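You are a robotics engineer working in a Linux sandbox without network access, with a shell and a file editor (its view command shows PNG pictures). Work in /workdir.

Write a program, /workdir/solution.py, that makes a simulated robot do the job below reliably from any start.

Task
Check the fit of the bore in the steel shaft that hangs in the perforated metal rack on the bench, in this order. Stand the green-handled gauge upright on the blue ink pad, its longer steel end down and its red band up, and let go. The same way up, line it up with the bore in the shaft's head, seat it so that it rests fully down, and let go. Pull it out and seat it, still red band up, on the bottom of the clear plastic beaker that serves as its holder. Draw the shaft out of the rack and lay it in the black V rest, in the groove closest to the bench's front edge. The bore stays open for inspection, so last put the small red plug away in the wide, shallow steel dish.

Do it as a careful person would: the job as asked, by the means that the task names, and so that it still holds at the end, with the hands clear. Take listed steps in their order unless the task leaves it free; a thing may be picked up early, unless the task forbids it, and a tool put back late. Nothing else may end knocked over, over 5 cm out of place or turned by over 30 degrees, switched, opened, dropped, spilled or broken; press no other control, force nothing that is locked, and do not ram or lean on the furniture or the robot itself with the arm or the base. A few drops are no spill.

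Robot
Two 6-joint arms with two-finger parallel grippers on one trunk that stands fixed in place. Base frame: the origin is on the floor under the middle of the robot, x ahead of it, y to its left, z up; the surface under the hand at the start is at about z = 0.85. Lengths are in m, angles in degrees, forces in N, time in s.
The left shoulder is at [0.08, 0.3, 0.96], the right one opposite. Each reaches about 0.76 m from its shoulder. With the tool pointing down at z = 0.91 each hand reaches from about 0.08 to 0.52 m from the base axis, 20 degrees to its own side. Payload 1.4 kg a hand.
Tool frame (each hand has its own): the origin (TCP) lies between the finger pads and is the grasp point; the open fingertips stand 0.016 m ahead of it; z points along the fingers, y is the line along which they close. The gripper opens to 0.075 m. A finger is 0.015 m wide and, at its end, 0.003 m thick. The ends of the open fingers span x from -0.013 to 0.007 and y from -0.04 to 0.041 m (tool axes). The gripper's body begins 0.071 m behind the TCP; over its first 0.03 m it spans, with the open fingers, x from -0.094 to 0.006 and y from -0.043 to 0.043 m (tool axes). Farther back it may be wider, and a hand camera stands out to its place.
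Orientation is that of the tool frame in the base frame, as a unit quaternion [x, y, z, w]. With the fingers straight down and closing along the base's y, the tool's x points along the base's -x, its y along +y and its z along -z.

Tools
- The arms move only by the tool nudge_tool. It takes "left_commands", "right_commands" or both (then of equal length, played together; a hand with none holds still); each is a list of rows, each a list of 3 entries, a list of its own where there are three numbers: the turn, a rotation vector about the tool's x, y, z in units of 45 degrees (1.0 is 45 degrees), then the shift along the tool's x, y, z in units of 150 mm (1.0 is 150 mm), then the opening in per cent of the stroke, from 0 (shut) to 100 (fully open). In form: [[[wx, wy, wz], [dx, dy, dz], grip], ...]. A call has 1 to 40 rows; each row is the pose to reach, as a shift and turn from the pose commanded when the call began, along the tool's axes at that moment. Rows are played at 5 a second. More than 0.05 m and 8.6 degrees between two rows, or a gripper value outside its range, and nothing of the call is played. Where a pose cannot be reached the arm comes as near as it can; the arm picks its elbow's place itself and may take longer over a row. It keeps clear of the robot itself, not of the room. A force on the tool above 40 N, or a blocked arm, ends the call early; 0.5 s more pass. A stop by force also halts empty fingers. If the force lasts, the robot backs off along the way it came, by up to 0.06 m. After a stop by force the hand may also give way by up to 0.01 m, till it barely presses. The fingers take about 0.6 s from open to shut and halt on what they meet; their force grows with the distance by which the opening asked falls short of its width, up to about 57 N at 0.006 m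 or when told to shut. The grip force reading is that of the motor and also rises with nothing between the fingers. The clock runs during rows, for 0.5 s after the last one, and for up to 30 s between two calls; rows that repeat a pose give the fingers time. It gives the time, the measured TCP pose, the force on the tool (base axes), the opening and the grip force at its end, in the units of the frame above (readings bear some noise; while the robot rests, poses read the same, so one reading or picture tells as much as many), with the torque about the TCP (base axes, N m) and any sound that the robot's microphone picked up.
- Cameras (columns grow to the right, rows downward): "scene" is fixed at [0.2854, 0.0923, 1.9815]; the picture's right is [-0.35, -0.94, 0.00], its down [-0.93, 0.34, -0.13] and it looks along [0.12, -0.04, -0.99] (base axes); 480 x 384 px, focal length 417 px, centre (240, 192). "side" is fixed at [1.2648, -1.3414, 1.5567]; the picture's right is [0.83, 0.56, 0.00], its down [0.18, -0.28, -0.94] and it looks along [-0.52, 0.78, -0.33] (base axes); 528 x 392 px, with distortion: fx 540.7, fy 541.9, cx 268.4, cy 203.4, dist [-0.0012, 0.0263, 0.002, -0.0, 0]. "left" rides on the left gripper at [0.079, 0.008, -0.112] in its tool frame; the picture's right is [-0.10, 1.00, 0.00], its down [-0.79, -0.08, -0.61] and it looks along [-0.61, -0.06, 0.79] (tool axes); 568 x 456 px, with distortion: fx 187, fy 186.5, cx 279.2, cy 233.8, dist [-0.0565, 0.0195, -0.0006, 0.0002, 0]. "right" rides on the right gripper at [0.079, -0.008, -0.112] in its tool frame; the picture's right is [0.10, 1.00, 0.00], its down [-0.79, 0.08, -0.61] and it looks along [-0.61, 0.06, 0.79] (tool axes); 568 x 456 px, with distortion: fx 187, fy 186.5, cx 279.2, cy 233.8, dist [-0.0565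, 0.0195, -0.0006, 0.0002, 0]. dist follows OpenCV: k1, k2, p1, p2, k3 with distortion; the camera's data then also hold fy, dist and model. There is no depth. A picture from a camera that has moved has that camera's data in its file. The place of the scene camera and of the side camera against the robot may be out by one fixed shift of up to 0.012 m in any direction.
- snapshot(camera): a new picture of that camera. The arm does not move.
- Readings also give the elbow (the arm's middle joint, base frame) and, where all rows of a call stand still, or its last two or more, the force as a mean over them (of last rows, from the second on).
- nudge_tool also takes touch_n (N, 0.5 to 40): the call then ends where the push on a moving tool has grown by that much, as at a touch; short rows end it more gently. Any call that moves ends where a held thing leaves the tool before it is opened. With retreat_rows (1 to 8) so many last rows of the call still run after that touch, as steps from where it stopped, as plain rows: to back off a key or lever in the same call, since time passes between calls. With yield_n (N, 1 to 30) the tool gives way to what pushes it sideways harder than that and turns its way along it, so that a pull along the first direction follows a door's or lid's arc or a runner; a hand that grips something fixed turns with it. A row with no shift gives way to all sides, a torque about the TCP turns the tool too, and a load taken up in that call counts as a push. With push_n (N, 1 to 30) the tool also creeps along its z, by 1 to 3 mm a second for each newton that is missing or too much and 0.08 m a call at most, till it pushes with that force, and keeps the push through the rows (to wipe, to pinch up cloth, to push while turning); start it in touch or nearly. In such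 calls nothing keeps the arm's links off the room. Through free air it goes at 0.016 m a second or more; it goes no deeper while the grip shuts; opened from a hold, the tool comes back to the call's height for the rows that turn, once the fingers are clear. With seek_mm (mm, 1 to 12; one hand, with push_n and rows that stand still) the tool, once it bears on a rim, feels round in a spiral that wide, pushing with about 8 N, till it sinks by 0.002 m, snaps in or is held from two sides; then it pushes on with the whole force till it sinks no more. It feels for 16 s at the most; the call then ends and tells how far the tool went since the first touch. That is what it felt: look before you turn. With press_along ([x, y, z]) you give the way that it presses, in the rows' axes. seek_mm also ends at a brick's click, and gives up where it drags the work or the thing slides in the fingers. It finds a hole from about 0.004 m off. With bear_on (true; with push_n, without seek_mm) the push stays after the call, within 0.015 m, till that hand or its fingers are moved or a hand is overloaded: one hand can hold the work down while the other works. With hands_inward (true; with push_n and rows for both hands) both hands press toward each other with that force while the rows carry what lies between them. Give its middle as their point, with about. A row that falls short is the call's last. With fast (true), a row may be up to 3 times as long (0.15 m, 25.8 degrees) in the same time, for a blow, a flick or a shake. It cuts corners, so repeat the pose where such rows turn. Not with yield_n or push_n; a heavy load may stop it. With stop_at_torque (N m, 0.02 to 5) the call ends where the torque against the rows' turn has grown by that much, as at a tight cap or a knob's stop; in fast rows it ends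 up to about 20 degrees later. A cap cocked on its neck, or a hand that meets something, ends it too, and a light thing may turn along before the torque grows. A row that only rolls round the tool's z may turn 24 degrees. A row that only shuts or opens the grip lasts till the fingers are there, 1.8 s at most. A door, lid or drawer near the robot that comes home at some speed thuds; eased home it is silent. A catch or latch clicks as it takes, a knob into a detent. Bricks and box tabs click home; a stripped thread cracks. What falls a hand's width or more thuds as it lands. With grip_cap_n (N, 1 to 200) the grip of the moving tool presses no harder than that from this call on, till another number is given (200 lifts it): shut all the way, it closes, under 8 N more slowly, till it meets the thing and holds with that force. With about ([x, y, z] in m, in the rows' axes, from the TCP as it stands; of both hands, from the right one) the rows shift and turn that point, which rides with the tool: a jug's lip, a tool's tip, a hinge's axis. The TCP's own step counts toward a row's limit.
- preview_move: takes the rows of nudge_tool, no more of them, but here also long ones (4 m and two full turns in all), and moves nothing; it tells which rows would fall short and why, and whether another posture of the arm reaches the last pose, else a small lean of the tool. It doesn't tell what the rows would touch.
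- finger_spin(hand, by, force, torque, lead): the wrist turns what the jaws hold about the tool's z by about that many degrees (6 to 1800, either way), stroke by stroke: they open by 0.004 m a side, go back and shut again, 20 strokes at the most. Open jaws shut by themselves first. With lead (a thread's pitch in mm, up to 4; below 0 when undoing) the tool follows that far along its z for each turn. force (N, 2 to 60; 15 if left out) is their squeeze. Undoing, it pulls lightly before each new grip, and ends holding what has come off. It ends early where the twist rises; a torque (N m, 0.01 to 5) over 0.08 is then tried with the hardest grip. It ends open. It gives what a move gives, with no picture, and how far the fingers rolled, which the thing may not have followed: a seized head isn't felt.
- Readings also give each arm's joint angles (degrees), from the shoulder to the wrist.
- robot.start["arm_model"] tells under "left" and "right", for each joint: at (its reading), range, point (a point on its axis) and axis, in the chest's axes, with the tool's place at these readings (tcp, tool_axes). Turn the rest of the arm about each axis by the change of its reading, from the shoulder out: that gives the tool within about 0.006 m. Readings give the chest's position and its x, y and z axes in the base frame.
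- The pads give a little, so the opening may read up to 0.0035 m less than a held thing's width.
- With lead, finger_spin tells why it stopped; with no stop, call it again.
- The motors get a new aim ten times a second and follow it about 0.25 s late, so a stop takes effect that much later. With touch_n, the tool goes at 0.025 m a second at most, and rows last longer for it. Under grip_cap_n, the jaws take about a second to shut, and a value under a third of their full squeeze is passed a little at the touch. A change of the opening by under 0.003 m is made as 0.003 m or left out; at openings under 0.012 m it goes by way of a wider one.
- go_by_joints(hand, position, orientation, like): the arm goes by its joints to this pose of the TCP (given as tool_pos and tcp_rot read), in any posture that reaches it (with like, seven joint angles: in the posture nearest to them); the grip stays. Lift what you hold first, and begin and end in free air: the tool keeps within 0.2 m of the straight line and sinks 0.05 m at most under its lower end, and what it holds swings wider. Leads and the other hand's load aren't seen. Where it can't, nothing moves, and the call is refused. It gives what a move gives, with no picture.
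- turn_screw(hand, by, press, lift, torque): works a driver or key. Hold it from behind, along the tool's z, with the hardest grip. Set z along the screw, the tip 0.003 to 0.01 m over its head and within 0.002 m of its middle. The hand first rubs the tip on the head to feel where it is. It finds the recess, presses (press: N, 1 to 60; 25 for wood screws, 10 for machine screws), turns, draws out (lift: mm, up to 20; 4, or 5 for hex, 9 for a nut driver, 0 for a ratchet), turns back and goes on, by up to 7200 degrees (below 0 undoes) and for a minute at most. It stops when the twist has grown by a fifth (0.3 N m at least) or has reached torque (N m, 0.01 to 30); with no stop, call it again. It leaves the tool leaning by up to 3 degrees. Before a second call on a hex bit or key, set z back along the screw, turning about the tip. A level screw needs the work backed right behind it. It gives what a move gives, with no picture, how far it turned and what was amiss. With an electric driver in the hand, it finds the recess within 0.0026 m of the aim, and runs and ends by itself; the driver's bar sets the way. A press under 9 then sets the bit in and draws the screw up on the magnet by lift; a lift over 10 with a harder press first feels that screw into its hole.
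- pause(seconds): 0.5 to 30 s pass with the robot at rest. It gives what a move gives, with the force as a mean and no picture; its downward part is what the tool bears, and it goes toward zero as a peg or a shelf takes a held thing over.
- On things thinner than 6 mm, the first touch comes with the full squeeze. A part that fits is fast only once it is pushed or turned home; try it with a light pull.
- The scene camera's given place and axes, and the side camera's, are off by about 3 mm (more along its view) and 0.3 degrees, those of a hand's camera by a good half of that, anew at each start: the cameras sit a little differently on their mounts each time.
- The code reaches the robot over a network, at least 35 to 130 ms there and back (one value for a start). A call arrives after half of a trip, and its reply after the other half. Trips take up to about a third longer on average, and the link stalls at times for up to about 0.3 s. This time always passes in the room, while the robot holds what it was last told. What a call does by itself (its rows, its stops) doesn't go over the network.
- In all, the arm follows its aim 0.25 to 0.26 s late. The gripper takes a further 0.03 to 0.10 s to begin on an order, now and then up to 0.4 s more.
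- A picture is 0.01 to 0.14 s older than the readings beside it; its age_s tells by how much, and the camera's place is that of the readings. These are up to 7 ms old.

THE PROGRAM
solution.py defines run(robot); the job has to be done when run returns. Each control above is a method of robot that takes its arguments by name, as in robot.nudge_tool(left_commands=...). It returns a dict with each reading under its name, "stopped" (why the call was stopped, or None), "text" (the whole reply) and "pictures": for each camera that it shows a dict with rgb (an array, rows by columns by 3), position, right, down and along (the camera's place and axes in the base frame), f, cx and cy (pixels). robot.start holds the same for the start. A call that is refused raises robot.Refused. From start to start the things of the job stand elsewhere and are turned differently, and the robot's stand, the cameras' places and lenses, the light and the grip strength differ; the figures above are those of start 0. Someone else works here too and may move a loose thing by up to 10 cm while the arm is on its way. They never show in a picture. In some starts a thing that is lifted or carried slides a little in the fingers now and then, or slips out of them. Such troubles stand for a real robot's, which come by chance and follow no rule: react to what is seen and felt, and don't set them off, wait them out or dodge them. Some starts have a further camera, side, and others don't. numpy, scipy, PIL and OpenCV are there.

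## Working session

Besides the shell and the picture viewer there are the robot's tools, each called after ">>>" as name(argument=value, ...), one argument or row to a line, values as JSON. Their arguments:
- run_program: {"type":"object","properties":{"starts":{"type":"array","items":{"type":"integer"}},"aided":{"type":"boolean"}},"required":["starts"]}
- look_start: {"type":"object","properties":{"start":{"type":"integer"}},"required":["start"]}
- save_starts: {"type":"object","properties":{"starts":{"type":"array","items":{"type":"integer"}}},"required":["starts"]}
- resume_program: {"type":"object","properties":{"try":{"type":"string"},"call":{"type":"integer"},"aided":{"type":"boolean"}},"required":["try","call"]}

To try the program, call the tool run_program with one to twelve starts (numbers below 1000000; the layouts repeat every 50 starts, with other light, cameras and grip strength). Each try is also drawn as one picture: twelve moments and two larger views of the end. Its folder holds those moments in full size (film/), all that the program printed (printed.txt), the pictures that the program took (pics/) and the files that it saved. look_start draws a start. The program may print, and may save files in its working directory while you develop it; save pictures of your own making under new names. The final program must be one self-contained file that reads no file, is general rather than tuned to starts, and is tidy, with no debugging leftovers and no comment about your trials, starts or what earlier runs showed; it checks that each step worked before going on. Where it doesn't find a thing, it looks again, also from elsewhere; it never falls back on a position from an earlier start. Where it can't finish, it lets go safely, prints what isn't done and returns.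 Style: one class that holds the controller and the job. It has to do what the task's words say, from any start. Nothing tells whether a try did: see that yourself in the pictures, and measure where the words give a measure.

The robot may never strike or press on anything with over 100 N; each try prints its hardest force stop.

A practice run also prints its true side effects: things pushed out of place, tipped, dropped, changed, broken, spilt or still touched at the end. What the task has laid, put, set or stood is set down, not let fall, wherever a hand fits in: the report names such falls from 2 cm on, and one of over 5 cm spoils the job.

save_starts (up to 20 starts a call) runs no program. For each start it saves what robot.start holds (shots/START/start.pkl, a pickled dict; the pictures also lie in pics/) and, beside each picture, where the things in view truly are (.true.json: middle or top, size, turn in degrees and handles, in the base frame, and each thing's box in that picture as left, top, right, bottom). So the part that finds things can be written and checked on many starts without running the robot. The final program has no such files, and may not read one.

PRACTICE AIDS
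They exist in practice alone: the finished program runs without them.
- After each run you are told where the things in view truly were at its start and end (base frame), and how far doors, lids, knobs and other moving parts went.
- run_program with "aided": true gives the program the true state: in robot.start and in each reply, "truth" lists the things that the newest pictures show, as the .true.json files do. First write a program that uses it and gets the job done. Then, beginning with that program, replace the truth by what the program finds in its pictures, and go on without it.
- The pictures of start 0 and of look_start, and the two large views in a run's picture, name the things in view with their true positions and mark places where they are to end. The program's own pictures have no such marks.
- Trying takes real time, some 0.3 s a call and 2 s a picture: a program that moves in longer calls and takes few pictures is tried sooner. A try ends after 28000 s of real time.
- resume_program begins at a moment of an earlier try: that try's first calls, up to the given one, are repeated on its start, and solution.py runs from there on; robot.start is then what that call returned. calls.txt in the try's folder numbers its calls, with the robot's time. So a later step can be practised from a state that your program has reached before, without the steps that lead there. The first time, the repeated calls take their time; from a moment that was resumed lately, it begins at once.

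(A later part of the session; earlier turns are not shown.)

```bash
cd /workdir; cat src/f_plan.py src/g_job.py
```

```text
    # Choosing grips.

    def stances(self, hand, name, grips, site, limit=3000):
        """The ways in which a hand can serve a site, cheapest first.

        Each is a grip's number, that grip spun about the thing's axis, and a cost.
        """
        number, spin = combinations(np.flatnonzero(np.isfinite(grips.cost)),
                                    np.arange(0, 360, 7.5) * DEG)
        holds = turn("z", spin) @ grips.poses[number]
        poses = np.concatenate([[site.path[0] @ holds @ lift(-BACK_OFF)],
                                site.path[:, None] @ holds])
        joints = self.joints_for(hand, poses)
        spare = slack(joints).min(0)
        swing = np.abs(np.diff(joints, axis=0)).max((0, 2))
        cost = (site.cost + (8 * DEG / (np.maximum(spare, 0) + 1.5 * DEG)) ** 2
                + (swing / (30 * DEG)) ** 2 + (poses[1, :, 2, 1] / 0.5) ** 2
                + 0.3 * (joints[1, :, 4] / (60 * DEG)) ** 2)
        if site.kind == "bore":
            cost += np.maximum(grips.lean[number] / (30 * DEG) - 1, 0)
        solids = self.obstacles(ignore=[name])
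        chosen = np.flatnonzero((spare > 0) & (swing < 45 * DEG))
        tips = carry(poses[1, chosen], np.array([(-0.003, 0, 0.012), (-0.044, 0, -0.1)]))
        chosen = chosen[np.min([distance_to(solid, tips) for solid in solids], (0, 2)) > 0.002]
        chosen = chosen[np.argsort((cost + grips.cost[number])[chosen])[:limit]]
        joints = joints[:, chosen]
        gap = np.minimum(grips.width[number[chosen]] + site.spare, STROKE)
        room = np.minimum(
            self.clearance(hand, joints[[0, 1, -1]], gap, solids, other=False).min(0),
            self.clearance(hand, joints[1], gap, solids_of(name, site.path[0]), other=False))
        cost = cost[chosen] + (0.012 / np.maximum(room, 1e-4)) ** 2
        order = np.argsort(cost)
        order = order[room[order] > 0.004]
        return Record(number=number[chosen][order], holds=holds[chosen][order], cost=cost[order],
                      joints=joints[:, order], gap=gap[order])

    def best_stances(self, hand, name, grips, sites):
        """For each grip the cheapest stance at any of the sites, and the costs of these."""
        best, costs = {}, np.full(len(grips.cost), np.inf)
        for site in sites:
            found = self.stances(hand, name, grips, site)
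            for number, first in zip(*np.unique(found.number, return_index=True)):
                if found.cost[first] < costs[number]:
                    costs[number] = found.cost[first]
                    best[number] = Record(hand=hand, site=site, hold=found.holds[first],
                                          width=grips.width[number], lean=grips.lean[number],
                                          gap=found.gap[first])
        return best, costs

    def present_grip(self, hand):
        """A list of grips that holds just the one which a hand has."""
        load = self.arms[hand].load
        return Record(poses=load.grip[None], width=np.array([load.width]), cost=np.zeros(1),
                      height=load.grip[2, 3:], lean=np.array([load.lean]))

    def cheapest(self, hand, sites):
        """The best stance in which a hand can bring its load to any of the sites, if any."""
        name = self.arms[hand].load.name
        return self.best_stances(hand, name, self.present_grip(hand), sites)[0].get(0)

    def holder(self, name):
        return next((hand for hand, arm in self.arms.items()
                     if arm.load and arm.load.name == name), None)

    def sources(self, hand, name):
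        """The sites that stand for the place where a thing rests now."""
        if self.seats[name] == "rack":
            return rack_sites(self.things[name], place(self.arms[hand].foot))
        return [site_at(self.seats[name], self.things[name])]

    def plan(self, name, target):
        """The stances that bring a thing to a target: two, or four with a change of hands."""
        grips, holder = grips_of(name), self.holder(name)
        if holder:
            grips = Record(**{key: np.concatenate([values, vars(grips)[key]])
                              for key, values in vars(self.present_grip(holder)).items()})
            takes = {hand: ({0: None}, np.where((np.arange(len(grips.cost)) == 0)
                                                & (hand == holder), 0, np.inf)) for hand in HANDS}
        else:
            takes = {hand: self.best_stances(hand, name, grips, self.sources(hand, name))
                     for hand in HANDS}
        puts = {hand: self.best_stances(hand, name, grips, [target]) for hand in HANDS}
        plans = []
        for hand in HANDS:
            total = grips.cost + takes[hand][1] + puts[hand][1]
            if np.isfinite(total.min()):
                number = total.argmin()
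                plans.append((total.min(), [takes[hand][0][number], puts[hand][0][number]]))
        for hand in HANDS if name != "plug" else ():
            costs = [grips.cost + takes[hand][1], grips.cost + puts[OTHER[hand]][1]]
            bound = min([cost for cost, _ in plans], default=np.inf) - HANDOVER_COST
            for cost, numbers, stances in self.handovers(hand, name, grips, costs, bound):
                plans.append((cost + HANDOVER_COST, [takes[hand][0][numbers[0]], *stances,
                                                     puts[OTHER[hand]][0][numbers[1]]]))
        return min(plans, key=lambda plan: plan[0], default=(np.inf, None))[1]

    def handovers(self, giver, name, grips, costs, bound):
        """Ways to pass a thing to the other hand, given what each grip costs either hand."""
        hands = giver, OTHER[giver]
        for point in HANDOVER_POINTS if costs[0].min() + costs[1].min() < bound else ():
            site = air_site(name, point)
            sides = [self.stances(hand, name, Record(**{**vars(grips), "cost": cost}), site, 1000)
                     for hand, cost in zip(hands, costs)]
            first, second = combinations(*(np.arange(len(side.cost)) for side in sides))
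            numbers = sides[0].number[first], sides[1].number[second]
            spacing = np.abs(grips.height[numbers[0]] - grips.height[numbers[1]])
            total = (sides[0].cost[first] + sides[1].cost[second] + costs[0][numbers[0]]
                     + costs[1][numbers[1]] + (0.04 / (spacing + 1e-3)) ** 4)
            order = np.argsort(total)[:4000]
            for pairs in np.array_split(order[total[order] < bound], 10):
                (ours, sizes), (theirs, _) = (
                    self.balls(hand, side.joints[1, index[pairs]], side.gap[index[pairs]])
                    for hand, side, index in zip(hands, sides, (first, second)))
                room = (apart(ours, theirs, sizes) - sizes).min(-1)
                if (room > 0.012).any():
                    rated = np.where(room > 0.012, total[pairs] + (0.02 / room) ** 2, np.inf)
                    pair, bound = pairs[rated.argmin()], rated.min()
                    yield bound, [number[pair] for number in numbers], [
                        Record(hand=hand, site=site, hold=side.holds[index[pair]],
                               width=grips.width[number[pair]], lean=grips.lean[number[pair]],
                               gap=side.gap[index[pair]])
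                        for hand, side, index, number in zip(hands, sides, (first, second), numbers)]
                    break

    # Handling things.

    def spun(self, stance):
        """The present grip, spun about the thing's axis to face as the stance does."""
        grip = self.arms[stance.hand].load.grip
        spin = np.arctan2(*stance.hold[1::-1, 1]) - np.arctan2(*grip[1::-1, 1])
        return turn("z", spin) @ grip

    def measure_load(self, hand, views):
        """Finds how the thing really sits in the fingers, where it may have slid."""
        load = self.arms[hand].load
        spread = np.array([1.2, 5, 1.2, 5, 3, 4])
        if not any(self.track(load.name, views, spread * scale, self.tool(hand))
                   for scale in (1, 3)):
            raise Setback(f"the {load.name} isn't seen in the {hand} hand")
        load.grip, load.width = inverse(self.things[load.name]) @ self.tool(hand), self.gap(hand)

    def slide(self, hand, poses, stride, limit):
        """Takes a laden tool up or down through poses, and tells how far short it ends.

        Each stride starts from where the tool has got to.  Where the load sticks, it is rocked
        about its foot under a push that grows up to a limit in newtons.
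        """
        arm = self.arms[hand]
        poses = np.vstack([between(first, last, 40) for first, last in zip(poses, poses[1:])])
        way = np.sign(poses[-1, 2, 3] - poses[0, 2, 3])
        marks, weight, push = way * poses[:, 2, 3], WEIGHTS[arm.load.name][0], 0.0
        spin = turn("z", np.arange(6) * 60 * DEG) @ arm.load.grip
        rocking = inverse(spin) @ turn("x", 1.2 * DEG) @ spin
        done = way * self.tool(hand)[2, 3]
        while marks[-1] - done > 0.003 and push <= limit:
            arm.aim = self.read_joints(hand)
            goal = poses[min(np.searchsorted(marks, done + stride), len(poses) - 1)]
            rows = np.vstack([goal @ rocking[:6 * (push > 1)], [goal]])
            self.move({hand: self.joints_for(hand, rows)}, {hand: weight + way * push}, hops=True)
            gain = way * self.tool(hand)[2, 3] - done
            push, done = (push + 0.9 if gain < 0.003 else push / 2), done + max(gain, 0)
        return marks[-1] - done

    def let_go(self, hand, gap):
        """Opens the fingers and draws them back."""
        arm = self.arms[hand]
        arm.load = arm.way_out = None
        self.open_to(hand, min(gap, STROKE))
        back = self.pose_at(hand, arm.aim) @ lift(-BACK_OFF * np.linspace(1, 0, 5))
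        self.glide(hand, back[np.argmax(slack(self.joints_for(hand, back)) > 0)], 0.06)

    def grasp(self, name, stance):
        """Goes to a thing, looks at it again from there, and shuts the fingers on it."""
        hand, arm, kind = stance.hand, self.arms[stance.hand], stance.site.kind
        before, arm.opening = self.things[name], stance.gap
        spin = np.arctan2(*(inverse(before) @ stance.site.path[0])[1::-1, 0])
        hold = turn("z", spin) @ stance.hold
        self.travel(hand, before @ hold @ lift(-BACK_OFF))
        self.settle(hand)
        lying = abs(before[2, 2]) < 0.5
        spread = {"air": (3, 3, 0, 5, 5, 4), "beaker": (3, 3, 0, 5, 5, 1)}.get(
            kind, (0, 0, 4 * lying, 5, 5, 1))
        if not self.track(name, [self.look(hand)], spread):
            raise Setback(f"the {name} isn't where it was")
        self.glide(hand, [self.things[name] @ hold @ lift(-0.02), self.things[name] @ hold], 0.04)
        self.settle(hand, 0.002, 0.003, 2)
        self.open_to(hand, 0.0)
        if abs(self.gap(hand) - stance.width) > 0.006:
            raise Setback(f"the fingers missed the {name}")
        pose = inverse(self.tool(hand)) @ self.things[name]
        pose[1, 3] = 0
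        arm.load = Record(name=name, grip=inverse(pose), width=stance.width, lean=stance.lean,
                          source=stance.site)
        arm.centre = pose @ lift(WEIGHTS[name][1])

    def take(self, name, stance):
        """Takes a thing from where it rests and lifts it clear."""
        hand, arm = stance.hand, self.arms[stance.hand]
        self.park(OTHER[hand])
        self.grasp(name, stance)
        arm.way_out = stance.site.path @ inverse(stance.site.path[0]) @ self.tool(hand)
        self.bear({hand: WEIGHTS[name][0]})
        self.seats[name] = None
        self.draw_out(hand)

    def draw_out(self, hand):
        """Lifts a load out of its seat; one that sticks is let down again."""
        arm = self.arms[hand]
        name = arm.load.name
        if self.slide(hand, arm.way_out, 0.02, 5.5) > 0.008:
            self.slide(hand, arm.way_out[::-1], 0.02, 2.0)
            self.bear({hand: 0.0})
            self.let_go(hand, self.gap(hand) + 0.03)
            raise Setback(f"the {name} doesn't come free")
        arm.way_out = None
        self.bear({hand: WEIGHTS[name][0]}, 2)

    def hand_over(self, name, giving, taking):
        """Passes a thing from one hand to the other."""
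        giver, taker = giving.hand, taking.hand
        self.travel(giver, giving.site.path[0] @ self.spun(giving))
        self.settle(giver)
        self.things[name] = self.tool(giver) @ inverse(self.arms[giver].load.grip)
        self.grasp(name, taking)
        self.arms[taker].load.source = self.arms[giver].load.source
        self.bear({giver: 0.0, taker: min(WEIGHTS[name][0], LIGHT_LOAD)})
        self.let_go(giver, giving.gap)
        self.park(giver)
        self.bear({taker: WEIGHTS[name][0]}, 2)

    def bore_views(self, hand, point):
        """Pictures of a point over the shaft from three sides, each fixed on the shaft."""
        views = [self.look(hand)]
        for _ in range(2):
            across = np.cross(place(views[-1].pose) - point, [0, 0, 1])
            self.watch(OTHER[hand], point, (15, 25), across)
            views.append(self.look(OTHER[hand]))
        self.park(OTHER[hand])
        views = [view for view in views if self.anchor(view, "shaft")]
        if len(views) < 2:
            raise Setback("the shaft's head isn't seen")
        return views

    def line_up(self, name, stance):
        """Brings a held thing over its seat, and in line with it by what the pictures show."""
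        hand, kind, bearer = stance.hand, stance.site.kind, stance.site.bearer
        self.park(OTHER[hand])
        above = lift(np.array([0.02, 0.01, 0.0])) @ stance.site.path[-1] @ self.spun(stance)
        self.travel(hand, above[np.argmax(slack(self.joints_for(hand, above)) > 0)])
        for _ in range(3):
            self.settle(hand)
            if kind == "bore":
                views = self.bore_views(hand, place(stance.site.path[-1]))
            else:
                views = [self.look(hand), self.look("scene")]
            if bearer not in (None, "shaft"):
                if not self.track(bearer, views, (0, 0, 2 * (kind == "pad"), 4, 4, 0)):
                    raise Setback(f"the {bearer} isn't where it was")
                stance.site = self.target(kind)
            self.measure_load(hand, views)
            top, pose = stance.site.path[-1], self.things[name]
            self.glide(hand, lift(0.004) @ top @ self.spun(stance))
            if (length((place(pose) - place(top))[:2]) < 0.008
                    and axis_of(pose) @ axis_of(top) > np.cos(4 * DEG)):
                break
        self.settle(hand, 0.001, 0.006)

    def set_down(self, name, stance):
        """Lowers a thing till its seat bears it, lets go, and looks whether it rests there."""
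        hand, arm, kind = stance.hand, self.arms[stance.hand], stance.site.kind
        arm.way_out = stance.site.path @ self.spun(stance)
        stride, limit = (0.01, 5.5) if kind == "bore" else (0.02, 2.0)
        if self.slide(hand, arm.way_out[::-1], stride, limit) > 0.01:
            raise Setback(f"the {name} doesn't go down")
        self.bear({hand: -1.0})
        self.bear({hand: 0.0})
        self.things[name], self.seats[name] = stance.site.path[0], kind
        self.done.add(kind)
        self.let_go(hand, stance.gap)
        views = [self.look(hand), self.look("scene")]
        if not self.track(name, views, (0, 0, 0, 4, 4, 3)) or self.seat_of(name) != kind:
            raise Setback(f"the {name} isn't seen in its place")
        self.things[name][2, 3] = stance.site.path[0][2, 3]

    def put_aside(self, hand):
        """Sets a load down where it came from or on a free spot of the bench."""
        load, solids = self.arms[hand].load, self.obstacles()
        x, y, yaw = combinations(np.arange(0.38, 0.6, 0.05), np.arange(-0.4, 0.41, 0.05),
                                 np.arange(4 if load.name == "shaft" else 1) * 90 * DEG)
        poses = resting(x, y, yaw, POSTURES[load.name][-1])
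        points = carry(poses, balls_of(load.name, np.eye(4))[:, :3])
        room = np.min([distance_to(solid, points) for solid in solids[1:]], (0, 2))
        sites = [site_at("bench", pose) for pose in poses[room > 0.05]]
        stance = self.cheapest(hand, sites + [load.source] * (load.name == "shaft"))
        if stance is None:
            raise Setback(f"there is no room to put the {load.name} aside")
        self.line_up(load.name, stance)
        self.set_down(load.name, stance)

    def bring(self, name, kind):
        """Brings a thing to a seat; where the grip can't serve that, it is taken afresh."""
        for thing in {name, SEATS[kind].bearer} & self.unseen:
            raise Setback(f"the {thing} isn't seen")
        for _ in range(5):
            stances, holder = self.plan(name, self.target(kind)), self.holder(name)
            if not stances and holder:
                self.put_aside(holder)
            elif not stances:
                break
            elif not holder:
                self.take(name, stances[0])
            elif len(stances) == 4:
                self.hand_over(name, *stances[1:3])
            else:
                self.line_up(name, stances[1])
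                self.set_down(name, stances[1])
                return
        raise Setback(f"no grip serves to bring the {name} there")

    # The job.

    def recover(self):
        """Takes stock of what the hands hold, and gets both out of the cameras' way."""
        for hand in sorted(HANDS, key=lambda hand: self.arms[hand].weight):
            arm, other = self.arms[hand], self.arms[OTHER[hand]]
            if other.load and self.gap(OTHER[hand]) > EMPTY_GAP:
                arm.load = None
            elif arm.load and self.gap(hand) < EMPTY_GAP:
                self.things[arm.load.name], arm.load = arm.load.source.path[0], None
        for hand, arm in self.arms.items():
            arm.weight = min(WEIGHTS[arm.load.name][0], arm.weight) if arm.load else 0.0
            self.adopt_pose(hand)
            self.hop(hand, arm.command)
        for hand, arm in self.arms.items():
            room = self.clearance(hand, arm.aim, self.gap(hand), self.obstacles(), other="laden")
            if not arm.load and (room < 0.02 or arm.opening == 0):
                self.let_go(hand, max(self.gap(hand) + 0.02, arm.opening))
        for hand in sorted(HANDS, key=lambda hand: bool(self.arms[hand].load)):
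            arm = self.arms[hand]
            if not arm.load:
                self.park(hand)
                continue
            self.bear({hand: WEIGHTS[arm.load.name][0]}, 3)
            if arm.way_out is not None:
                self.draw_out(hand)
            stance = self.cheapest(hand, [air_site(arm.load.name, [x, 0.38 * HANDS[hand], 1.1])
                                          for x in (0.35, 0.42, 0.5)])
            if stance:
                self.travel(hand, stance.site.path[0] @ self.spun(stance))

    def steps_left(self):
        return [step for step in STEPS if step[1] not in self.done]

    def work(self):
        """Does the steps in their order, and looks the bench over before, after and in trouble."""
        for attempt in range(ROUNDS):
            try:
                if attempt == 0:
                    self.wake()
                self.recover()
                self.survey()
                if not self.steps_left() and not self.unseen & set(HOLDS):
                    print("All steps are done.")
                    return
                for name, kind, _ in self.steps_left():
                    self.bring(name, kind)
            except Setback as setback:
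                print(f"Setback: {setback}.")
        self.give_up()

    def give_up(self):
        """Sets down what the hands hold, clears the bench and tells what isn't done."""
        for _ in range(3):
            try:
                self.recover()
                for hand in HANDS:
                    if self.arms[hand].load:
                        self.put_aside(hand)
                        self.park(hand)
                break
            except Setback as setback:
                print(f"Setback: {setback}.")
        for _, _, words in self.steps_left():
            print(f"Not done: {words}.")
        for name in self.unseen & set(HOLDS):
            print(f"Not seen at the end: the {name}.")
```

```bash
cd /workdir; cat src/c_vision.py
```

```text
def new_view(picture):
    """A picture with its camera's pose (x right, y down, z along) and lens."""
    pose = shift(picture["position"])
    axes = np.array([picture["right"], picture["down"], picture["along"]], float).T
    pose[:3, :3] = Rotation.from_matrix(axes).as_matrix()
    rgb = np.asarray(picture["rgb"], np.uint8)
    return Record(rgb=rgb, pose=pose, free=np.ones(rgb.shape[:2], np.uint8), fields={},
                  focal=np.array([picture["f"], picture.get("fy", picture["f"])]),
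                  centre=np.array([picture["cx"], picture["cy"]]) - 0.5,
                  lens=np.array(picture.get("dist", np.zeros(5)), float))


def project(view, points):
    """The pixels of points; those that the lens can't show land far outside the picture."""
    local = ((points - place(view.pose)) @ view.pose[:3, :3]).astype(np.float32)
    depth = np.maximum(local[..., 2], 1e-3)
    x, y = np.clip(local[..., 0] / depth, -4, 4), np.clip(local[..., 1] / depth, -4, 4)
    if view.lens.any():
        k1, k2, p1, p2, k3 = view.lens.tolist()
        r2 = x * x + y * y
        grow = 1 + r2 * (k1 + r2 * (k2 + r2 * k3))
        x, y = (x * grow + 2 * p1 * x * y + p2 * (r2 + 2 * x * x),
                y * grow + 2 * p2 * x * y + p1 * (r2 + 2 * y * y))
    pixels = np.stack([x, y], -1) * view.focal + view.centre
    return np.where(local[..., 2:] > 0.01, np.clip(pixels, -9999, 9999), -9999).astype(np.float32)


def sample(image, pixels, method=cv2.INTER_LINEAR):
    """The image at pixels (m, n, 2); zero outside it."""
    return np.concatenate([cv2.remap(image, part, None, method)
                           for part in np.array_split(pixels, 1 + len(pixels) // 30000)])


def shade(view, kind):
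    """How "red", "green", "blue" or "dark" each pixel is, from 0 to 1, whatever the light."""
    image = np.log(cv2.GaussianBlur(view.rgb.astype(np.float32), (0, 0), 0.6) + 12)
    if kind == "dark":
        grey = image.max(2)
        return np.clip((np.percentile(grey[::4, ::4], 75) - grey - 0.4) / 0.7, 0, 1)
    image -= np.median((image - image.mean(2, keepdims=True))[::4, ::4], axis=(0, 1))
    channel = ["red", "green", "blue"].index(kind)
    return np.clip((image[..., channel] - np.delete(image, channel, 2).mean(2)) / 0.5, 0, 1)


def field(view, kind):
    """A view's shade and edges of one kind: "all" edges, "faint" ones, or those of a shade."""
    if kind not in view.fields:
        if kind in ("all", "faint"):
            image = np.log(view.rgb.astype(np.float32) + 25).mean(2)
        else:
            image = shade(view, kind).astype(np.float32)
        floor = {"all": 0.012, "faint": 0.005}.get(kind, 0.08)
        smooth = cv2.GaussianBlur(image, (0, 0), 0.8)
        slope = np.dstack([cv2.Sobel(smooth, -1, 1, 0), cv2.Sobel(smooth, -1, 0, 1)]) / 8
        slope *= view.free[..., None]
        gx, gy = slope[..., 0], slope[..., 1]
        power = gx * gx + gy * gy
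        weight = power / (cv2.dilate(power, np.ones((3, 3))) + 1e-12) / (power + floor ** 2)
        layers = np.dstack([(gx * gx - gy * gy) * weight, 2 * gx * gy * weight, image * view.free])
        view.fields[kind] = Record(slope=slope, floor=floor, layers={0: layers})
    return view.fields[kind]


def trace(term, poses):
    """A term's pixels, unit normals and weights, with its thing at each of the poses."""
    pixels = project(term.view, carry(poses, term.points))
    weights = term.weights * sample(term.view.free, pixels, cv2.INTER_NEAREST)
    if term.directions is None:
        return pixels, None, weights
    along = project(term.view, carry(poses, term.points + 0.001 * term.directions)) - pixels
    return pixels, along[..., ::-1] * [-1, 1] / (length(along)[..., None] + 1e-6), weights


def agreement(terms, poses, blur, doubt=1.0):
    """How well outlines lie on edges and spots on their shade, from about 0 to 1."""
    total, count = np.zeros(len(poses)), doubt
    for term in terms:
        layers = field(term.view, term.kind).layers
        if blur not in layers:
            gain = np.sqrt(1 + blur * blur / 1.2)
            layers[blur] = cv2.GaussianBlur(layers[0], (0, 0), blur) * np.float32([gain, gain, 1])
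        pixels, normals, weights = trace(term, poses)
        seen = sample(layers[blur], pixels)
        if normals is None:
            match = seen[..., 2]
        else:
            nx, ny = normals[..., 0], normals[..., 1]
            match = seen[..., 0] * (nx * nx - ny * ny) + seen[..., 1] * 2 * nx * ny
        total, count = total + (match * weights).sum(-1), count + np.maximum(weights, 0).sum(-1)
    return total / count


def terms_of(model, views, pose):
    return [term for view in views for term in model(view, pose) if len(term.points)]


def thinned(terms, count):
    """The same terms with about so many outline points in all."""
    step = 1 + sum(len(term.points) for term in terms) // count
    return [term if term.directions is None else Record(
        view=term.view, kind=term.kind, points=term.points[::step],
        directions=term.directions[::step], weights=term.weights[::step] * step) for term in terms]


def search(terms, moved, spread, blurs, seed):
    """The parameters, about zero within their spread, at which the terms agree best."""
    random, elite, crowd = np.random.default_rng(seed), 24, 500
    trials = spread * random.standard_normal((4 * crowd, len(spread)))
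    trials[0] = 0
    doubt = 1 + 0.2 * sum(np.abs(term.weights).sum() for term in terms)
    for blur in np.repeat(blurs, 2):
        merit = (agreement(terms, moved(trials), blur, doubt)
                 - 0.004 * ((trials / spread) ** 2).sum(1))
        best = trials[np.argsort(-merit)[:elite]]
        a, b, c, d = random.integers(0, elite, (4, crowd))
        trials = (best[np.minimum(a, b)] + 0.5 * (best[c] - best[d]) * random.random((crowd, 1))
                  + 0.15 * blur / blurs[0] * spread * random.standard_normal((crowd, len(spread)))
                  * random.random((crowd, 1)))
        trials[:elite] = best
    return best[0]


def nearest_edges(edges, pixels, normals, reach):
    """For points of an outline: how far along the normal an edge lies, and how clear it is."""
    steps = np.arange(-reach, reach + 0.01, 0.5)
    slope = sample(edges.slope, (pixels[:, None] + normals[:, None] * steps[:, None])
                   .astype(np.float32), cv2.INTER_CUBIC)
    across = np.abs((slope * normals[:, None]).sum(-1))
    inner = across[:, 1:-1]
    peak = ((inner >= across[:, :-2]) & (inner > across[:, 2:])
            & (inner > 0.88 * length(slope)[:, 1:-1]))
    merit = peak * inner / (inner + 2 * edges.floor) * np.exp(-(steps[1:-1] / reach) ** 2)
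    index = merit.argmax(1) + 1
    before, top, after = (across[np.arange(len(index)), index + k] for k in (-1, 0, 1))
    fine = 0.25 * np.clip((before - after) / np.minimum(before - 2 * top + after, -1e-9), -2, 2)
    return steps[index] + fine, (merit.max(1) > 0) * top ** 2 / (top ** 2 + edges.floor ** 2)


def refine(terms, moved, found, spread):
    """Draws the outlines onto the nearest edges."""
    terms = [term for term in terms if term.directions is not None]
    for reach in (4, 3, 2.5, 2, 2) if terms else ():
        rows, poses = [], moved(found + np.vstack([0 * spread, np.diag(spread / 100)]))
        for term in terms:
            pixels, normals, weights = trace(term, poses)
            slopes = 100 * ((pixels[1:] - pixels[0]) * normals[0]).sum(-1).T
            misses, clear = nearest_edges(field(term.view, term.kind), pixels[0], normals[0], reach)
            rows.append((slopes, misses, clear * weights[0] * (np.abs(slopes).max(1) < 200)))
        slopes, misses, weights = map(np.concatenate, zip(*rows))
        step = np.zeros(len(spread))
        for _ in range(4):
            trust = weights / (1 + ((misses - slopes @ step) / (0.25 * reach)) ** 2)
            step = np.linalg.solve(slopes.T @ (slopes * trust[:, None]) + np.eye(len(spread)),
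                                   slopes.T @ (trust * misses) - found / spread)
        found = found + step * spread
    return found


def fit(model, views, guess, pivot, spread, blurs=(3, 2, 1), seed=0):
    """The pose near a guess at which a model fits the views best, and how well it fits there.

    The spread tells how far the thing may be turned about and shifted along the pivot's axes.
    """
    spread = np.maximum(spread, 1e-6)

    def moved(trials):
        return pivot @ twist(trials) @ inverse(pivot) @ guess

    found = search(thinned(terms_of(model, views, guess), 300), moved, spread, blurs, seed)
    pose = moved(refine(terms_of(model, views, moved(found)), moved, found, spread))
    return pose, agreement(terms_of(model, views, pose), pose[None], 1, 4.0)[0]


def circles(rings, count):
    """Points and tangents on level circles, each given by its height and radius."""
    angle, (height, radius) = np.arange(count) * 2 * np.pi / count, np.transpose(rings)[..., None]
    cos, sin = np.cos(angle) + 0 * radius, np.sin(angle) + 0 * radius
    return (np.stack([radius * cos, radius * sin, height + 0 * cos], -1).reshape(-1, 3),
            np.stack([-sin, cos, 0 * cos], -1).reshape(-1, 3) * np.repeat(radius, count)[:, None]
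            * 2 * np.pi / count)


def strokes(lines, step):
    """Points and steps along straight lines, given as pairs of ends."""
    points, steps = [np.zeros((0, 3))], [np.zeros((0, 3))]
    for first, last in np.reshape(lines, (-1, 2, 3)):
        count = max(1, int(round(length(last - first) / step)))
        points.append(first + np.outer((np.arange(count) + 0.5) / count, last - first))
        steps.append(np.tile((last - first) / count, (count, 1)))
    return np.vstack(points), np.vstack(steps)


def rectangle(half_x, half_y, height):
    corners = np.array([(1, 1, 1), (-1, 1, 1), (-1, -1, 1), (1, -1, 1)]) * [half_x, half_y, height]
    return np.stack([corners, np.roll(corners, -1, 0)], 1)


def contour(sections, eye):
    """The rims and flanks of round sections, as seen from a point in their frame."""
    rings = [ring for bottom, top, lower, upper in sections
             for ring in ((bottom, lower), (top, upper))]
    flanks = []
    for bottom, top, lower, upper in sections:
        share = (lower + (upper - lower) * (eye[2] - bottom) / (top - bottom)) / length(eye[:2])
        for side in (1, -1) if abs(share) < 1 else ():
            spin = turn("z", np.arctan2(eye[1], eye[0]) + side * np.arccos(share))
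            flanks.append(carry(spin, np.array([(lower, 0, bottom), (upper, 0, top)])))
    count = 16 + int(800 * max(radius for _, radius in rings))
    return [np.vstack(part) for part in zip(circles(rings, count), strokes(flanks, 0.003))]


def blocked(view, points, solids, way=1):
    """Whether the line of sight passes through solids before points (way 1) or behind (-1)."""
    rays = place(view.pose) - points
    shares = np.minimum(np.geomspace(0.001, 0.3, 30) / length(rays)[:, None], 1)
    along = points[:, None] + way * rays[:, None] * shares[..., None]
    return np.any([distance_to(solid, along).min(1) < -0.0003 for solid in solids]
                  + [np.zeros(len(points), bool)], 0)


def term_of(view, pose, kind, points, steps, weights, screens, backdrops=()):
    """What a view can show of an outline (with steps along it) or of spots (steps None).

    Points behind the screens or before the backdrops are left out, and an outline counts by
    its length in the picture.
    """
    points = np.asarray(points, float)
    placed = carry(pose, points)
    pixels = project(view, placed)
    weights = weights * np.ones(len(points))
    if steps is not None:
        weights *= np.minimum(length(project(view, carry(pose, points + steps)) - pixels) / 4, 1.5)
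    shown = sample(view.free, pixels[None], cv2.INTER_NEAREST)[0] > 0
    shown[shown] = ~(blocked(view, placed[shown], screens)
                     | blocked(view, placed[shown], backdrops, -1))
    return Record(view=view, kind=kind, points=points[shown], weights=weights[shown],
                  directions=None if steps is None else (steps / length(steps)[:, None])[shown])


def rack_model(holes):
    """The rims of the rack's holes, the slots in its shelf, and its front edges."""
    low, high = holes.min(0) - RACK_MARGIN, holes.max(0) + RACK_MARGIN
    rim, round_steps = circles([(0, HOLE_RADIUS)], 24)
    slot, square_steps = strokes(rectangle(SLOT_HALF, SLOT_HALF, RACK_SHELF - RACK_TOP), 0.006)
    front, front_steps = strokes([[(low[0], y, z - 0.003) for y in (low[1], high[1])]
                                  for z in (RACK_TOP, RACK_SHELF)], 0.01)
    points = np.vstack([(holes[:, None] + np.vstack([rim, slot])).reshape(-1, 3), front])
    steps = np.vstack([np.tile(np.vstack([round_steps, square_steps]), (len(holes), 1)),
                       front_steps])

    def model(view, pose):
        rays = place(view.pose) - points
        crossing = points + rays * (RACK_TOP - points[:, 2:]) / np.maximum(rays[:, 2:], 1e-3)
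        covered = ((crossing > low - 0.003) & (crossing < high + 0.003))[:, :2].all(1)
        shown = np.where(points[:, 2] < RACK_TOP - 0.01, ~covered, rays[:, 2] > 0.015)
        steep = np.minimum(1, 4 * np.abs(rays[:, 2]) / length(rays))
        return [term_of(view, pose, "all", points[shown], steps[shown], steep[shown], [])]
    return model


def thing_model(name, screens):
    """A function that gives the terms of a thing in a view, apart from what the screens hide."""
    def model(view, pose):
        eye = place(inverse(pose) @ view.pose)
        size = 0.012 * view.focal[0] / length(eye)
        terms = [term_of(view, pose, kind, np.array(spots)[:, :3], None,
                         np.array(spots)[:, 3] * size / 4, screens)
                 for kind, spots in SPOTS.get(name, {}).items()]
        if name == "pad":
            outline = strokes(rectangle(PAD_SIZE[0] / 2, PAD_SIZE[1] / 2, PAD_TOP), 0.005)
            return terms + [term_of(view, pose, "blue", *outline, 1, screens)]
        if name == "rest":
            return terms + [term_of(view, pose, "dark", *strokes(rest_lines(eye), 0.006), 1, screens)]
        if name == "shaft" and eye[2] > BORE_MOUTH[1][0]:
            points, steps = circles(BORE_MOUTH, 32)
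            shown = (points[:, :2] @ eye[:2] > 0) == (np.arange(64) >= 32)
            terms.append(term_of(view, pose, "dark", points[shown], steps[shown], 1.5, screens))
        own = solids_of(name, pose) if len(SHAPES[name]) > 1 else []
        for kind, chosen in OUTLINES[name].items():
            backdrops = [own[index] for index in chosen] if kind in ("red", "green") else []
            terms.append(term_of(view, pose, kind, *contour([SHAPES[name][k] for k in chosen], eye),
                                 1, screens + own, backdrops))
        return terms
    return model


def rest_lines(eye):
    """The outline of the V rest's two rows of blocks: the near foot and the far grooves."""
    lines = []
    for y, height in REST_ROWS:
        near = np.sign(eye[1] - y) * BLOCK_THICKNESS / 2
        lines.append([(-0.029, y + near, 0.004), (2 * GROOVE_PITCH + 0.029, y + near, 0.004)])
        for x, side in zip(*combinations(np.arange(3) * GROOVE_PITCH, (-1, 1))):
            lines.append([(x, y - near, height - GROOVE_DEPTH),
                          (x + side * GROOVE_DEPTH, y - near, height)])
    return lines


def find_rack(view):
    """The middles of the rack's holes as the fixed camera sees them, and how clear they are."""
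    step = 0.0025
    xs, ys = np.arange(0.4, 1.25, step), np.arange(-0.6, 0.7, step)
    centres = np.c_[(*combinations(xs, ys), np.full(len(xs) * len(ys), RACK_TOP))]
    rim, steps = circles([(0, HOLE_RADIUS)], 12)
    term = Record(view=view, kind="all", points=rim, directions=steps * 100, weights=1.0)
    shown = sample(view.free, project(view, centres)[:, None], cv2.INTER_NEAREST)[:, 0]
    merit = ((agreement([term], shift(centres), 0.8, 2.0) - 0.15) * shown).reshape(len(xs), -1)
    grid = np.c_[tuple(combinations(*map(range, RACK_GRID)))] * HOLE_PITCH
    cells = np.rint(grid / step).astype(int)
    rows, columns = merit.shape - cells.max(0)
    total = sum(merit[i:i + rows, j:j + columns] for i, j in cells)
    i, j = np.unravel_index(total.argmax(), total.shape)
    return np.c_[grid + [xs[i], ys[j]], np.full(len(grid), RACK_TOP)], total.max()


def sight_rack(view, holes, pivot, spread):
    """The camera's pose at which the rack fits a view, and how well it fits."""
    model, blurs = rack_model(holes), (5, 3, 2, 1, 0.6)
    motion, _ = max((fit(model, [view], np.eye(4), shift(pivot), spread, blurs, seed)
                     for seed in range(4)), key=lambda found: found[1])
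    pose = inverse(motion) @ view.pose
    moved = Record(**{**vars(view), "pose": pose})
    motion, quality = fit(model, [moved], np.eye(4), shift(pivot), spread / 2)
    return inverse(motion) @ pose, quality


def resting(x, y, yaw, posture, level=BENCH):
    """The poses of a thing that rests in a posture with its middle over x, y."""
    return shift(np.stack(np.broadcast_arrays(x, y, level), -1)) @ turn("z", yaw) @ posture


def scour(name, views, posture, level, count=4):
    """The poses at which a thing most likely rests in a posture on a level."""
    turned = name == "pad" or abs(posture[2, 2]) < 0.5
    step, yaws = (0.01, np.arange(0, 360, 20) * DEG) if turned else (0.005, [0])
    x, y, yaw = combinations(*(np.arange(low, high, step) for low, high in WORK_AREA.T), yaws)
    poses, merit = resting(x, y, yaw, posture, level), 0.0
    if name in SPOTS:
        terms = [Record(kind=kind, points=np.array(spots)[:, :3], directions=None,
                        weights=np.array(spots)[:, 3]) for kind, spots in SPOTS[name].items()]
    else:
        points, steps = contour(SHAPES[name], place(inverse(posture) @ shift([0, 1e-3, 1])))
        chosen = np.abs(steps @ posture[2, :3]) < 0.5 * length(steps)
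        chosen = np.flatnonzero(chosen)[::chosen.sum() // 40]
        terms = [Record(kind=next(iter(OUTLINES[name])), points=points[chosen], weights=1.0,
                        directions=(steps / length(steps)[:, None])[chosen])]
    for view in views[:1] if name == "shaft" else views:
        shown = [Record(view=view, **vars(term)) for term in terms]
        merit += np.maximum(agreement(shown, poses, 1.2, 4.0), 0) ** 2
    found = []
    for _ in range(count):
        best = merit.argmax()
        found.append(poses[best])
        merit[np.hypot(x - x[best], y - y[best]) < 0.02] = 0
    return found
```

```bash
cd /workdir; cat dev/dbg.py dev/lg dev/ls_ dev/ed.py dev/show.py dev/build.py; ls runs/025_start3 | head -30
```

```text
import sys,time,pickle
sys.path.insert(0,'/workdir/dev')
import job
from job import *
from cam import truth
np.set_printoptions(precision=4,suppress=True,linewidth=200)
def mm(v): return (np.asarray(v)*1e3).round(1)
def dg(v): return (np.asarray(v)/DEG).round(2)
class Dbg(BoreCheck):
    def __init__(s,robot,log=True):
        if log: sys.stdout=open('log.txt','w',buffering=1)
        s.n=0; s.T={}; s.t0=time.time(); s.ncall=0; s.data=[]; s.verbose=True
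        if 'truth' in robot.start: s.T.update(truth(robot.start['truth']))
        super().__init__(robot)
    def call(s,control,**k):
        t=time.time(); s.ncall+=1
        try: o=super().call(control,**k)
        except Setback as e:
            if 'refused' in str(e): s.ncall-=1
            print('   #%d !!'%s.ncall,control,e); raise
        if o.get('truth'): s.T.update(truth(o['truth']))
        if s.verbose:
            s.data.append((s.ncall,control,{h:(solve_joints(inverse(a.foot)@a.command),s.read_joints(h),s.readings[h+'_ft_force'],s.readings[h+'_ft_torque'],a.aim,a.weight,a.load and a.load.name,place(a.centre)) for h,a in s.arms.items()}))
            if s.ncall%10==0: pickle.dump(s.data,open('data.pkl','wb'))
        if control!='snapshot' and s.verbose:
            for h in HANDS:
                if h+'_commands' in k or k.get('hand')==h:
                    a=s.arms[h]; q=s.read_joints(h)
                    print('   #%d t%.1f %s n%d'%(s.ncall,o['time'],h[0],len(k.get(h+'_commands',[]))),'at',mm(place(s.tool(h))),'miss',mm(place(links(q)[-1])-place(links(a.aim)[-1])),'dq',dg(q-a.aim).round(1),'gap %.1f w%.1f'%(1e3*s.gap(h),a.weight),s.held(h))
        return o
    def held(s,h):
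        l=s.arms[h].load; t=l and s.T.get(TN[l.name])
        return '' if not t else 'T%s/%s'%(mm(t['c']+s.bore0).astype(int),t.get('tilt'))
    def mark(s,what,args):
        d={k:v for k,v in vars(s).items() if k not in('robot','readings','data')}
        pickle.dump((d,what,args),open('s%03d_%s.pkl'%(s.ncall,what),'wb'))
    def restore(s,run,n,what):
        import glob
        d,what,args=pickle.load(open(glob.glob('/workdir/runs/%s/s%03d_%s.pkl'%(run,n,what))[0],'rb')); vars(s).update(d); return args
    def look(s,camera):
        v=super().look(camera); s.keep(v); return v
    def keep(s,v):
        v.n=s.n; d=dict(vars(v)); d['fields']={}; d['T']=dict(s.T); d['holes']=s.holes; d['things']=pickle.loads(pickle.dumps(s.things)); d['read']={k:x for k,x in s.readings.items() if k not in('pictures','truth','text')}
        d['tools']={h:s.tool(h) for h in HANDS}; d['loads']={h:s.arms[h].load for h in HANDS}
        pickle.dump(d,open('v%03d_%s.pkl'%(s.n,v.camera),'wb')); print('   #%d look'%s.ncall,s.n,v.camera); s.n+=1
    def sight(s,v):
        p0=v.pose; ok=super().sight(v); e=s.arms[v.camera].error
        d=untwist(inverse(p0)@v.pose); r=untwist(inverse(s.camera_pose(v,e))@v.pose)
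        print('   sight',ok,'change',dg(d[:3]),mm(d[3:]),'resid',dg(r[:3]),mm(r[3:]),'err',dg(e[:6]),mm(e[6:9]),dg(e[9:12]),mm(e[12:]))
        if ok:
            f='v%03d_%s.pkl'%(v.n,v.camera); x=pickle.load(open(f,'rb')); x['pose0']=x['pose']; x['pose']=v.pose; pickle.dump(x,open(f,'wb'))
        return ok
    def rel(s,name):
        t=s.T.get(TN[name]); 
        if t is None or 'bore0' not in vars(s): return ''
        p=s.things[name]; c=place(p@lift(MID.get(name,0))); e=c-t['c']-s.bore0
        if name in('pad','beaker','dish','rest'): e[2]=0
        return 'err %s tilt %.1f true %s'%(mm(e),np.arccos(np.clip(p[2,2],-1,1))/DEG,t.get('tilt'))
    def track(s,name,views,spread,pivot=None):
        p0=s.things[name]; ok=super().track(name,views,spread,pivot); d=untwist(inverse(p0)@s.things[name]); p=s.things[name]
        print(' track',name,[v.n for v in views],ok,'q %.2f'%LAST[1],'moved',mm(place(p)-place(p0)),dg(d[:2]),s.rel(name))
        pickle.dump((name,[v.n for v in views],p0,LAST[0],dict(s.things)),open('t%03d_%s.pkl'%(views[-1].n,name),'wb')); return ok
    def locate(s,name,views):
        if 'bore0' not in vars(s) and 'bore' in s.T: s.bore0=np.r_[(s.holes[2]-s.T['bore']['c'])[:2],0]
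        t=time.time(); QS.clear(); ok=super().locate(name,views); print(' locate',name,ok,mm(place(s.things[name])).round() if ok else '',s.rel(name) if ok else '',s.seat_of(name) if ok else '','q',np.sort(QS)[::-1][:4].round(2),'n',len(QS),'%.0fs'%(time.time()-t)); return ok
    def plan(s,name,target):
        t=time.time(); P=super().plan(name,target); print('PLAN',name,target.kind,' | '.join(desc(s,x) for x in P if x) if P else None,'%.1fs'%(time.time()-t)); return P
for m in ['bring','grasp','take','hand_over','line_up','set_down','draw_out','put_aside','recover','survey']:
    def wrap(m):
        def f(s,*a,**k):
            if m in('bring','take','hand_over','line_up','set_down','recover'): s.mark(m,a)
            print('  >',m,*[x for x in a if isinstance(x,(str,dict))]); return getattr(BoreCheck,m)(s,*a,**k)
        return f
    setattr(Dbg,m,wrap(m))
TN={'gauge':'green plug gauge','plug':'red bore plug','pad':'ink pad_top','beaker':'plastic beaker','dish':'steel parts dish','rest':'black V rest front groove_top','shaft':'steel shaft'}
MID={'gauge':0.0685,'shaft':0.09,'plug':0.017}
QS=[]; LAST=[None,0]; _fit=job.fit
def _lfit(*a,**k):
    r=_fit(*a,**k); LAST[:]=r; QS.append(r[1]); return r
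job.fit=_lfit
def desc(J,st):
    p=st.site.path[0]@st.hold; q=J.joints_for(st.hand,p); pitch=np.arcsin(-p[2,2])
    return '%s:%s g%3.0f l%4.0f p%3.0f q5%4.0f q6%4.0f'%(st.hand[0],st.site.kind,1e3*st.hold[2,3],st.lean/DEG,pitch/DEG,q[4]/DEG,q[5]/DEG)
def loadview(f): return Record(**pickle.load(open(f,'rb')))
#!/bin/bash
# lg RUN 'from-regex' [n] : moves thinned
sed -n "/$2/,\$p" /workdir/runs/$1/log.txt | grep -v "^  File\|^    [a-z~^]\|^   #[0-9]* look\|^ *[~^]*$" | sed 's/  */ /g; s/\[ /[/g; s/ \]/]/g; s/ dq \[[^]]*\]//' | cut -c1-170 | head -${3:-80}
#!/bin/bash
# ls_ RUN : summary without moves
for r in "$@"; do for d in /workdir/runs/$r*; do echo "#### $(basename $d) $(grep -o '#[0-9]* t[0-9.]*' $d/log.txt | tail -1)"; grep -a "${PAT:-^PLAN\|^Setback\|^All\|^Not\| track\| locate\|Error\|!!}" $d/log.txt | sed 's/  */ /g; s/\[ /[/g; s/ \]/]/g' | cut -c1-${W:-150}; done; done
def sub(p,a,b):
    import glob
    p=glob.glob('/workdir/src/%s_*.py'%p)[0] if len(p)==1 else p
    s=open(p).read(); assert s.count(a)==1,(p,a,s.count(a)); open(p,'w').write(s.replace(a,b))
import sys; sys.path.insert(0,'/workdir/dev')
from dbg import *
from mont import mont
def save(f,rgb): cv2.imwrite(f,np.ascontiguousarray(rgb[...,::-1]))
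def canvas(v,s=1.5,mask=False):
    im=v.rgb.copy()
    if mask: im[v.free==0]=im[v.free==0]*0.6+np.array([90,0,0])
    return cv2.resize(im,None,fx=s,fy=s,interpolation=cv2.INTER_CUBIC)
def dots(im,uv,s,col=(0,255,0),r=0.7):
    for p in np.reshape(uv,(-1,2)):
        if abs(p).max()<3000: cv2.circle(im,tuple(np.int32(((p+0.5)*s-0.5)*8)),int(r*8),col,-1,cv2.LINE_AA,3)
def finish(im,v,s,txt='',crop=(0,330,60,500)):
    if v.camera in HANDS: im=np.ascontiguousarray(im[int(crop[0]*s):int(crop[1]*s),int(crop[2]*s):int(crop[3]*s)][::-1,::-1])
    cv2.putText(im,'%s %s %s'%(getattr(v,'n',''),v.camera,txt),(5,20),0,0.6,(255,255,0),2); return im
if __name__=='__main__':
    run,cols,s=sys.argv[1],int(sys.argv[2]),float(sys.argv[3]); import glob; ims=[]
    for n in sys.argv[4:]:
        v=loadview(glob.glob('/workdir/runs/%s*/v%03d_*.pkl'%(run,int(n)))[0]); ims.append(finish(canvas(v,s),v,s))
    save('/workdir/v/a.png',mont(ims,cols))
def plane(v,o,u,w,ur,wr,res=0.0004,grid=0.02):
    U,V=np.meshgrid(np.arange(ur[0],ur[1],res),np.arange(wr[1],wr[0],-res))
    uv=project(v,np.array(o)+U[...,None]*np.array(u)+V[...,None]*np.array(w)); im=cv2.remap(v.rgb,uv,None,cv2.INTER_CUBIC)
    for g in np.arange(np.ceil(ur[0]/grid)*grid,ur[1],grid):
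        x=int(round((g-ur[0])/res)); im[::6,min(x,im.shape[1]-1)]=(255,255,0); cv2.putText(im,'%d'%round(g*1e3),(x+2,12),0,0.4,(255,0,255),1)
    for g in np.arange(np.ceil(wr[0]/grid)*grid,wr[1],grid):
        y=int(round((wr[1]-g)/res)); im[min(y,im.shape[0]-1),::6]=(255,255,0); cv2.putText(im,'%d'%round(g*1e3),(2,y-2),0,0.4,(255,0,255),1)
    return im
import glob
def build():
    s=''.join(open(f).read() for f in sorted(glob.glob('/workdir/src/[a-z]_*.py')))
    open('/workdir/dev/job.py','w').write(s); return s
if __name__=='__main__': build()
calls.txt
data.pkl
film
film.png
log.txt
pics
printed.txt
s003_recover.pkl
s027_bring.pkl
s027_take.pkl
s037_line_up.pkl
s042_set_down.pkl
s050_bring.pkl
s050_take.pkl
s058_line_up.pkl
s069_set_down.pkl
s107_recover.pkl
s124_bring.pkl
s124_line_up.pkl
s134_set_down.pkl
s172_recover.pkl
s189_bring.pkl
s189_line_up.pkl
s201_set_down.pkl
s240_recover.pkl
s257_bring.pkl
s257_line_up.pkl
s268_set_down.pkl
s306_recover.pkl
s326_bring.pkl
```

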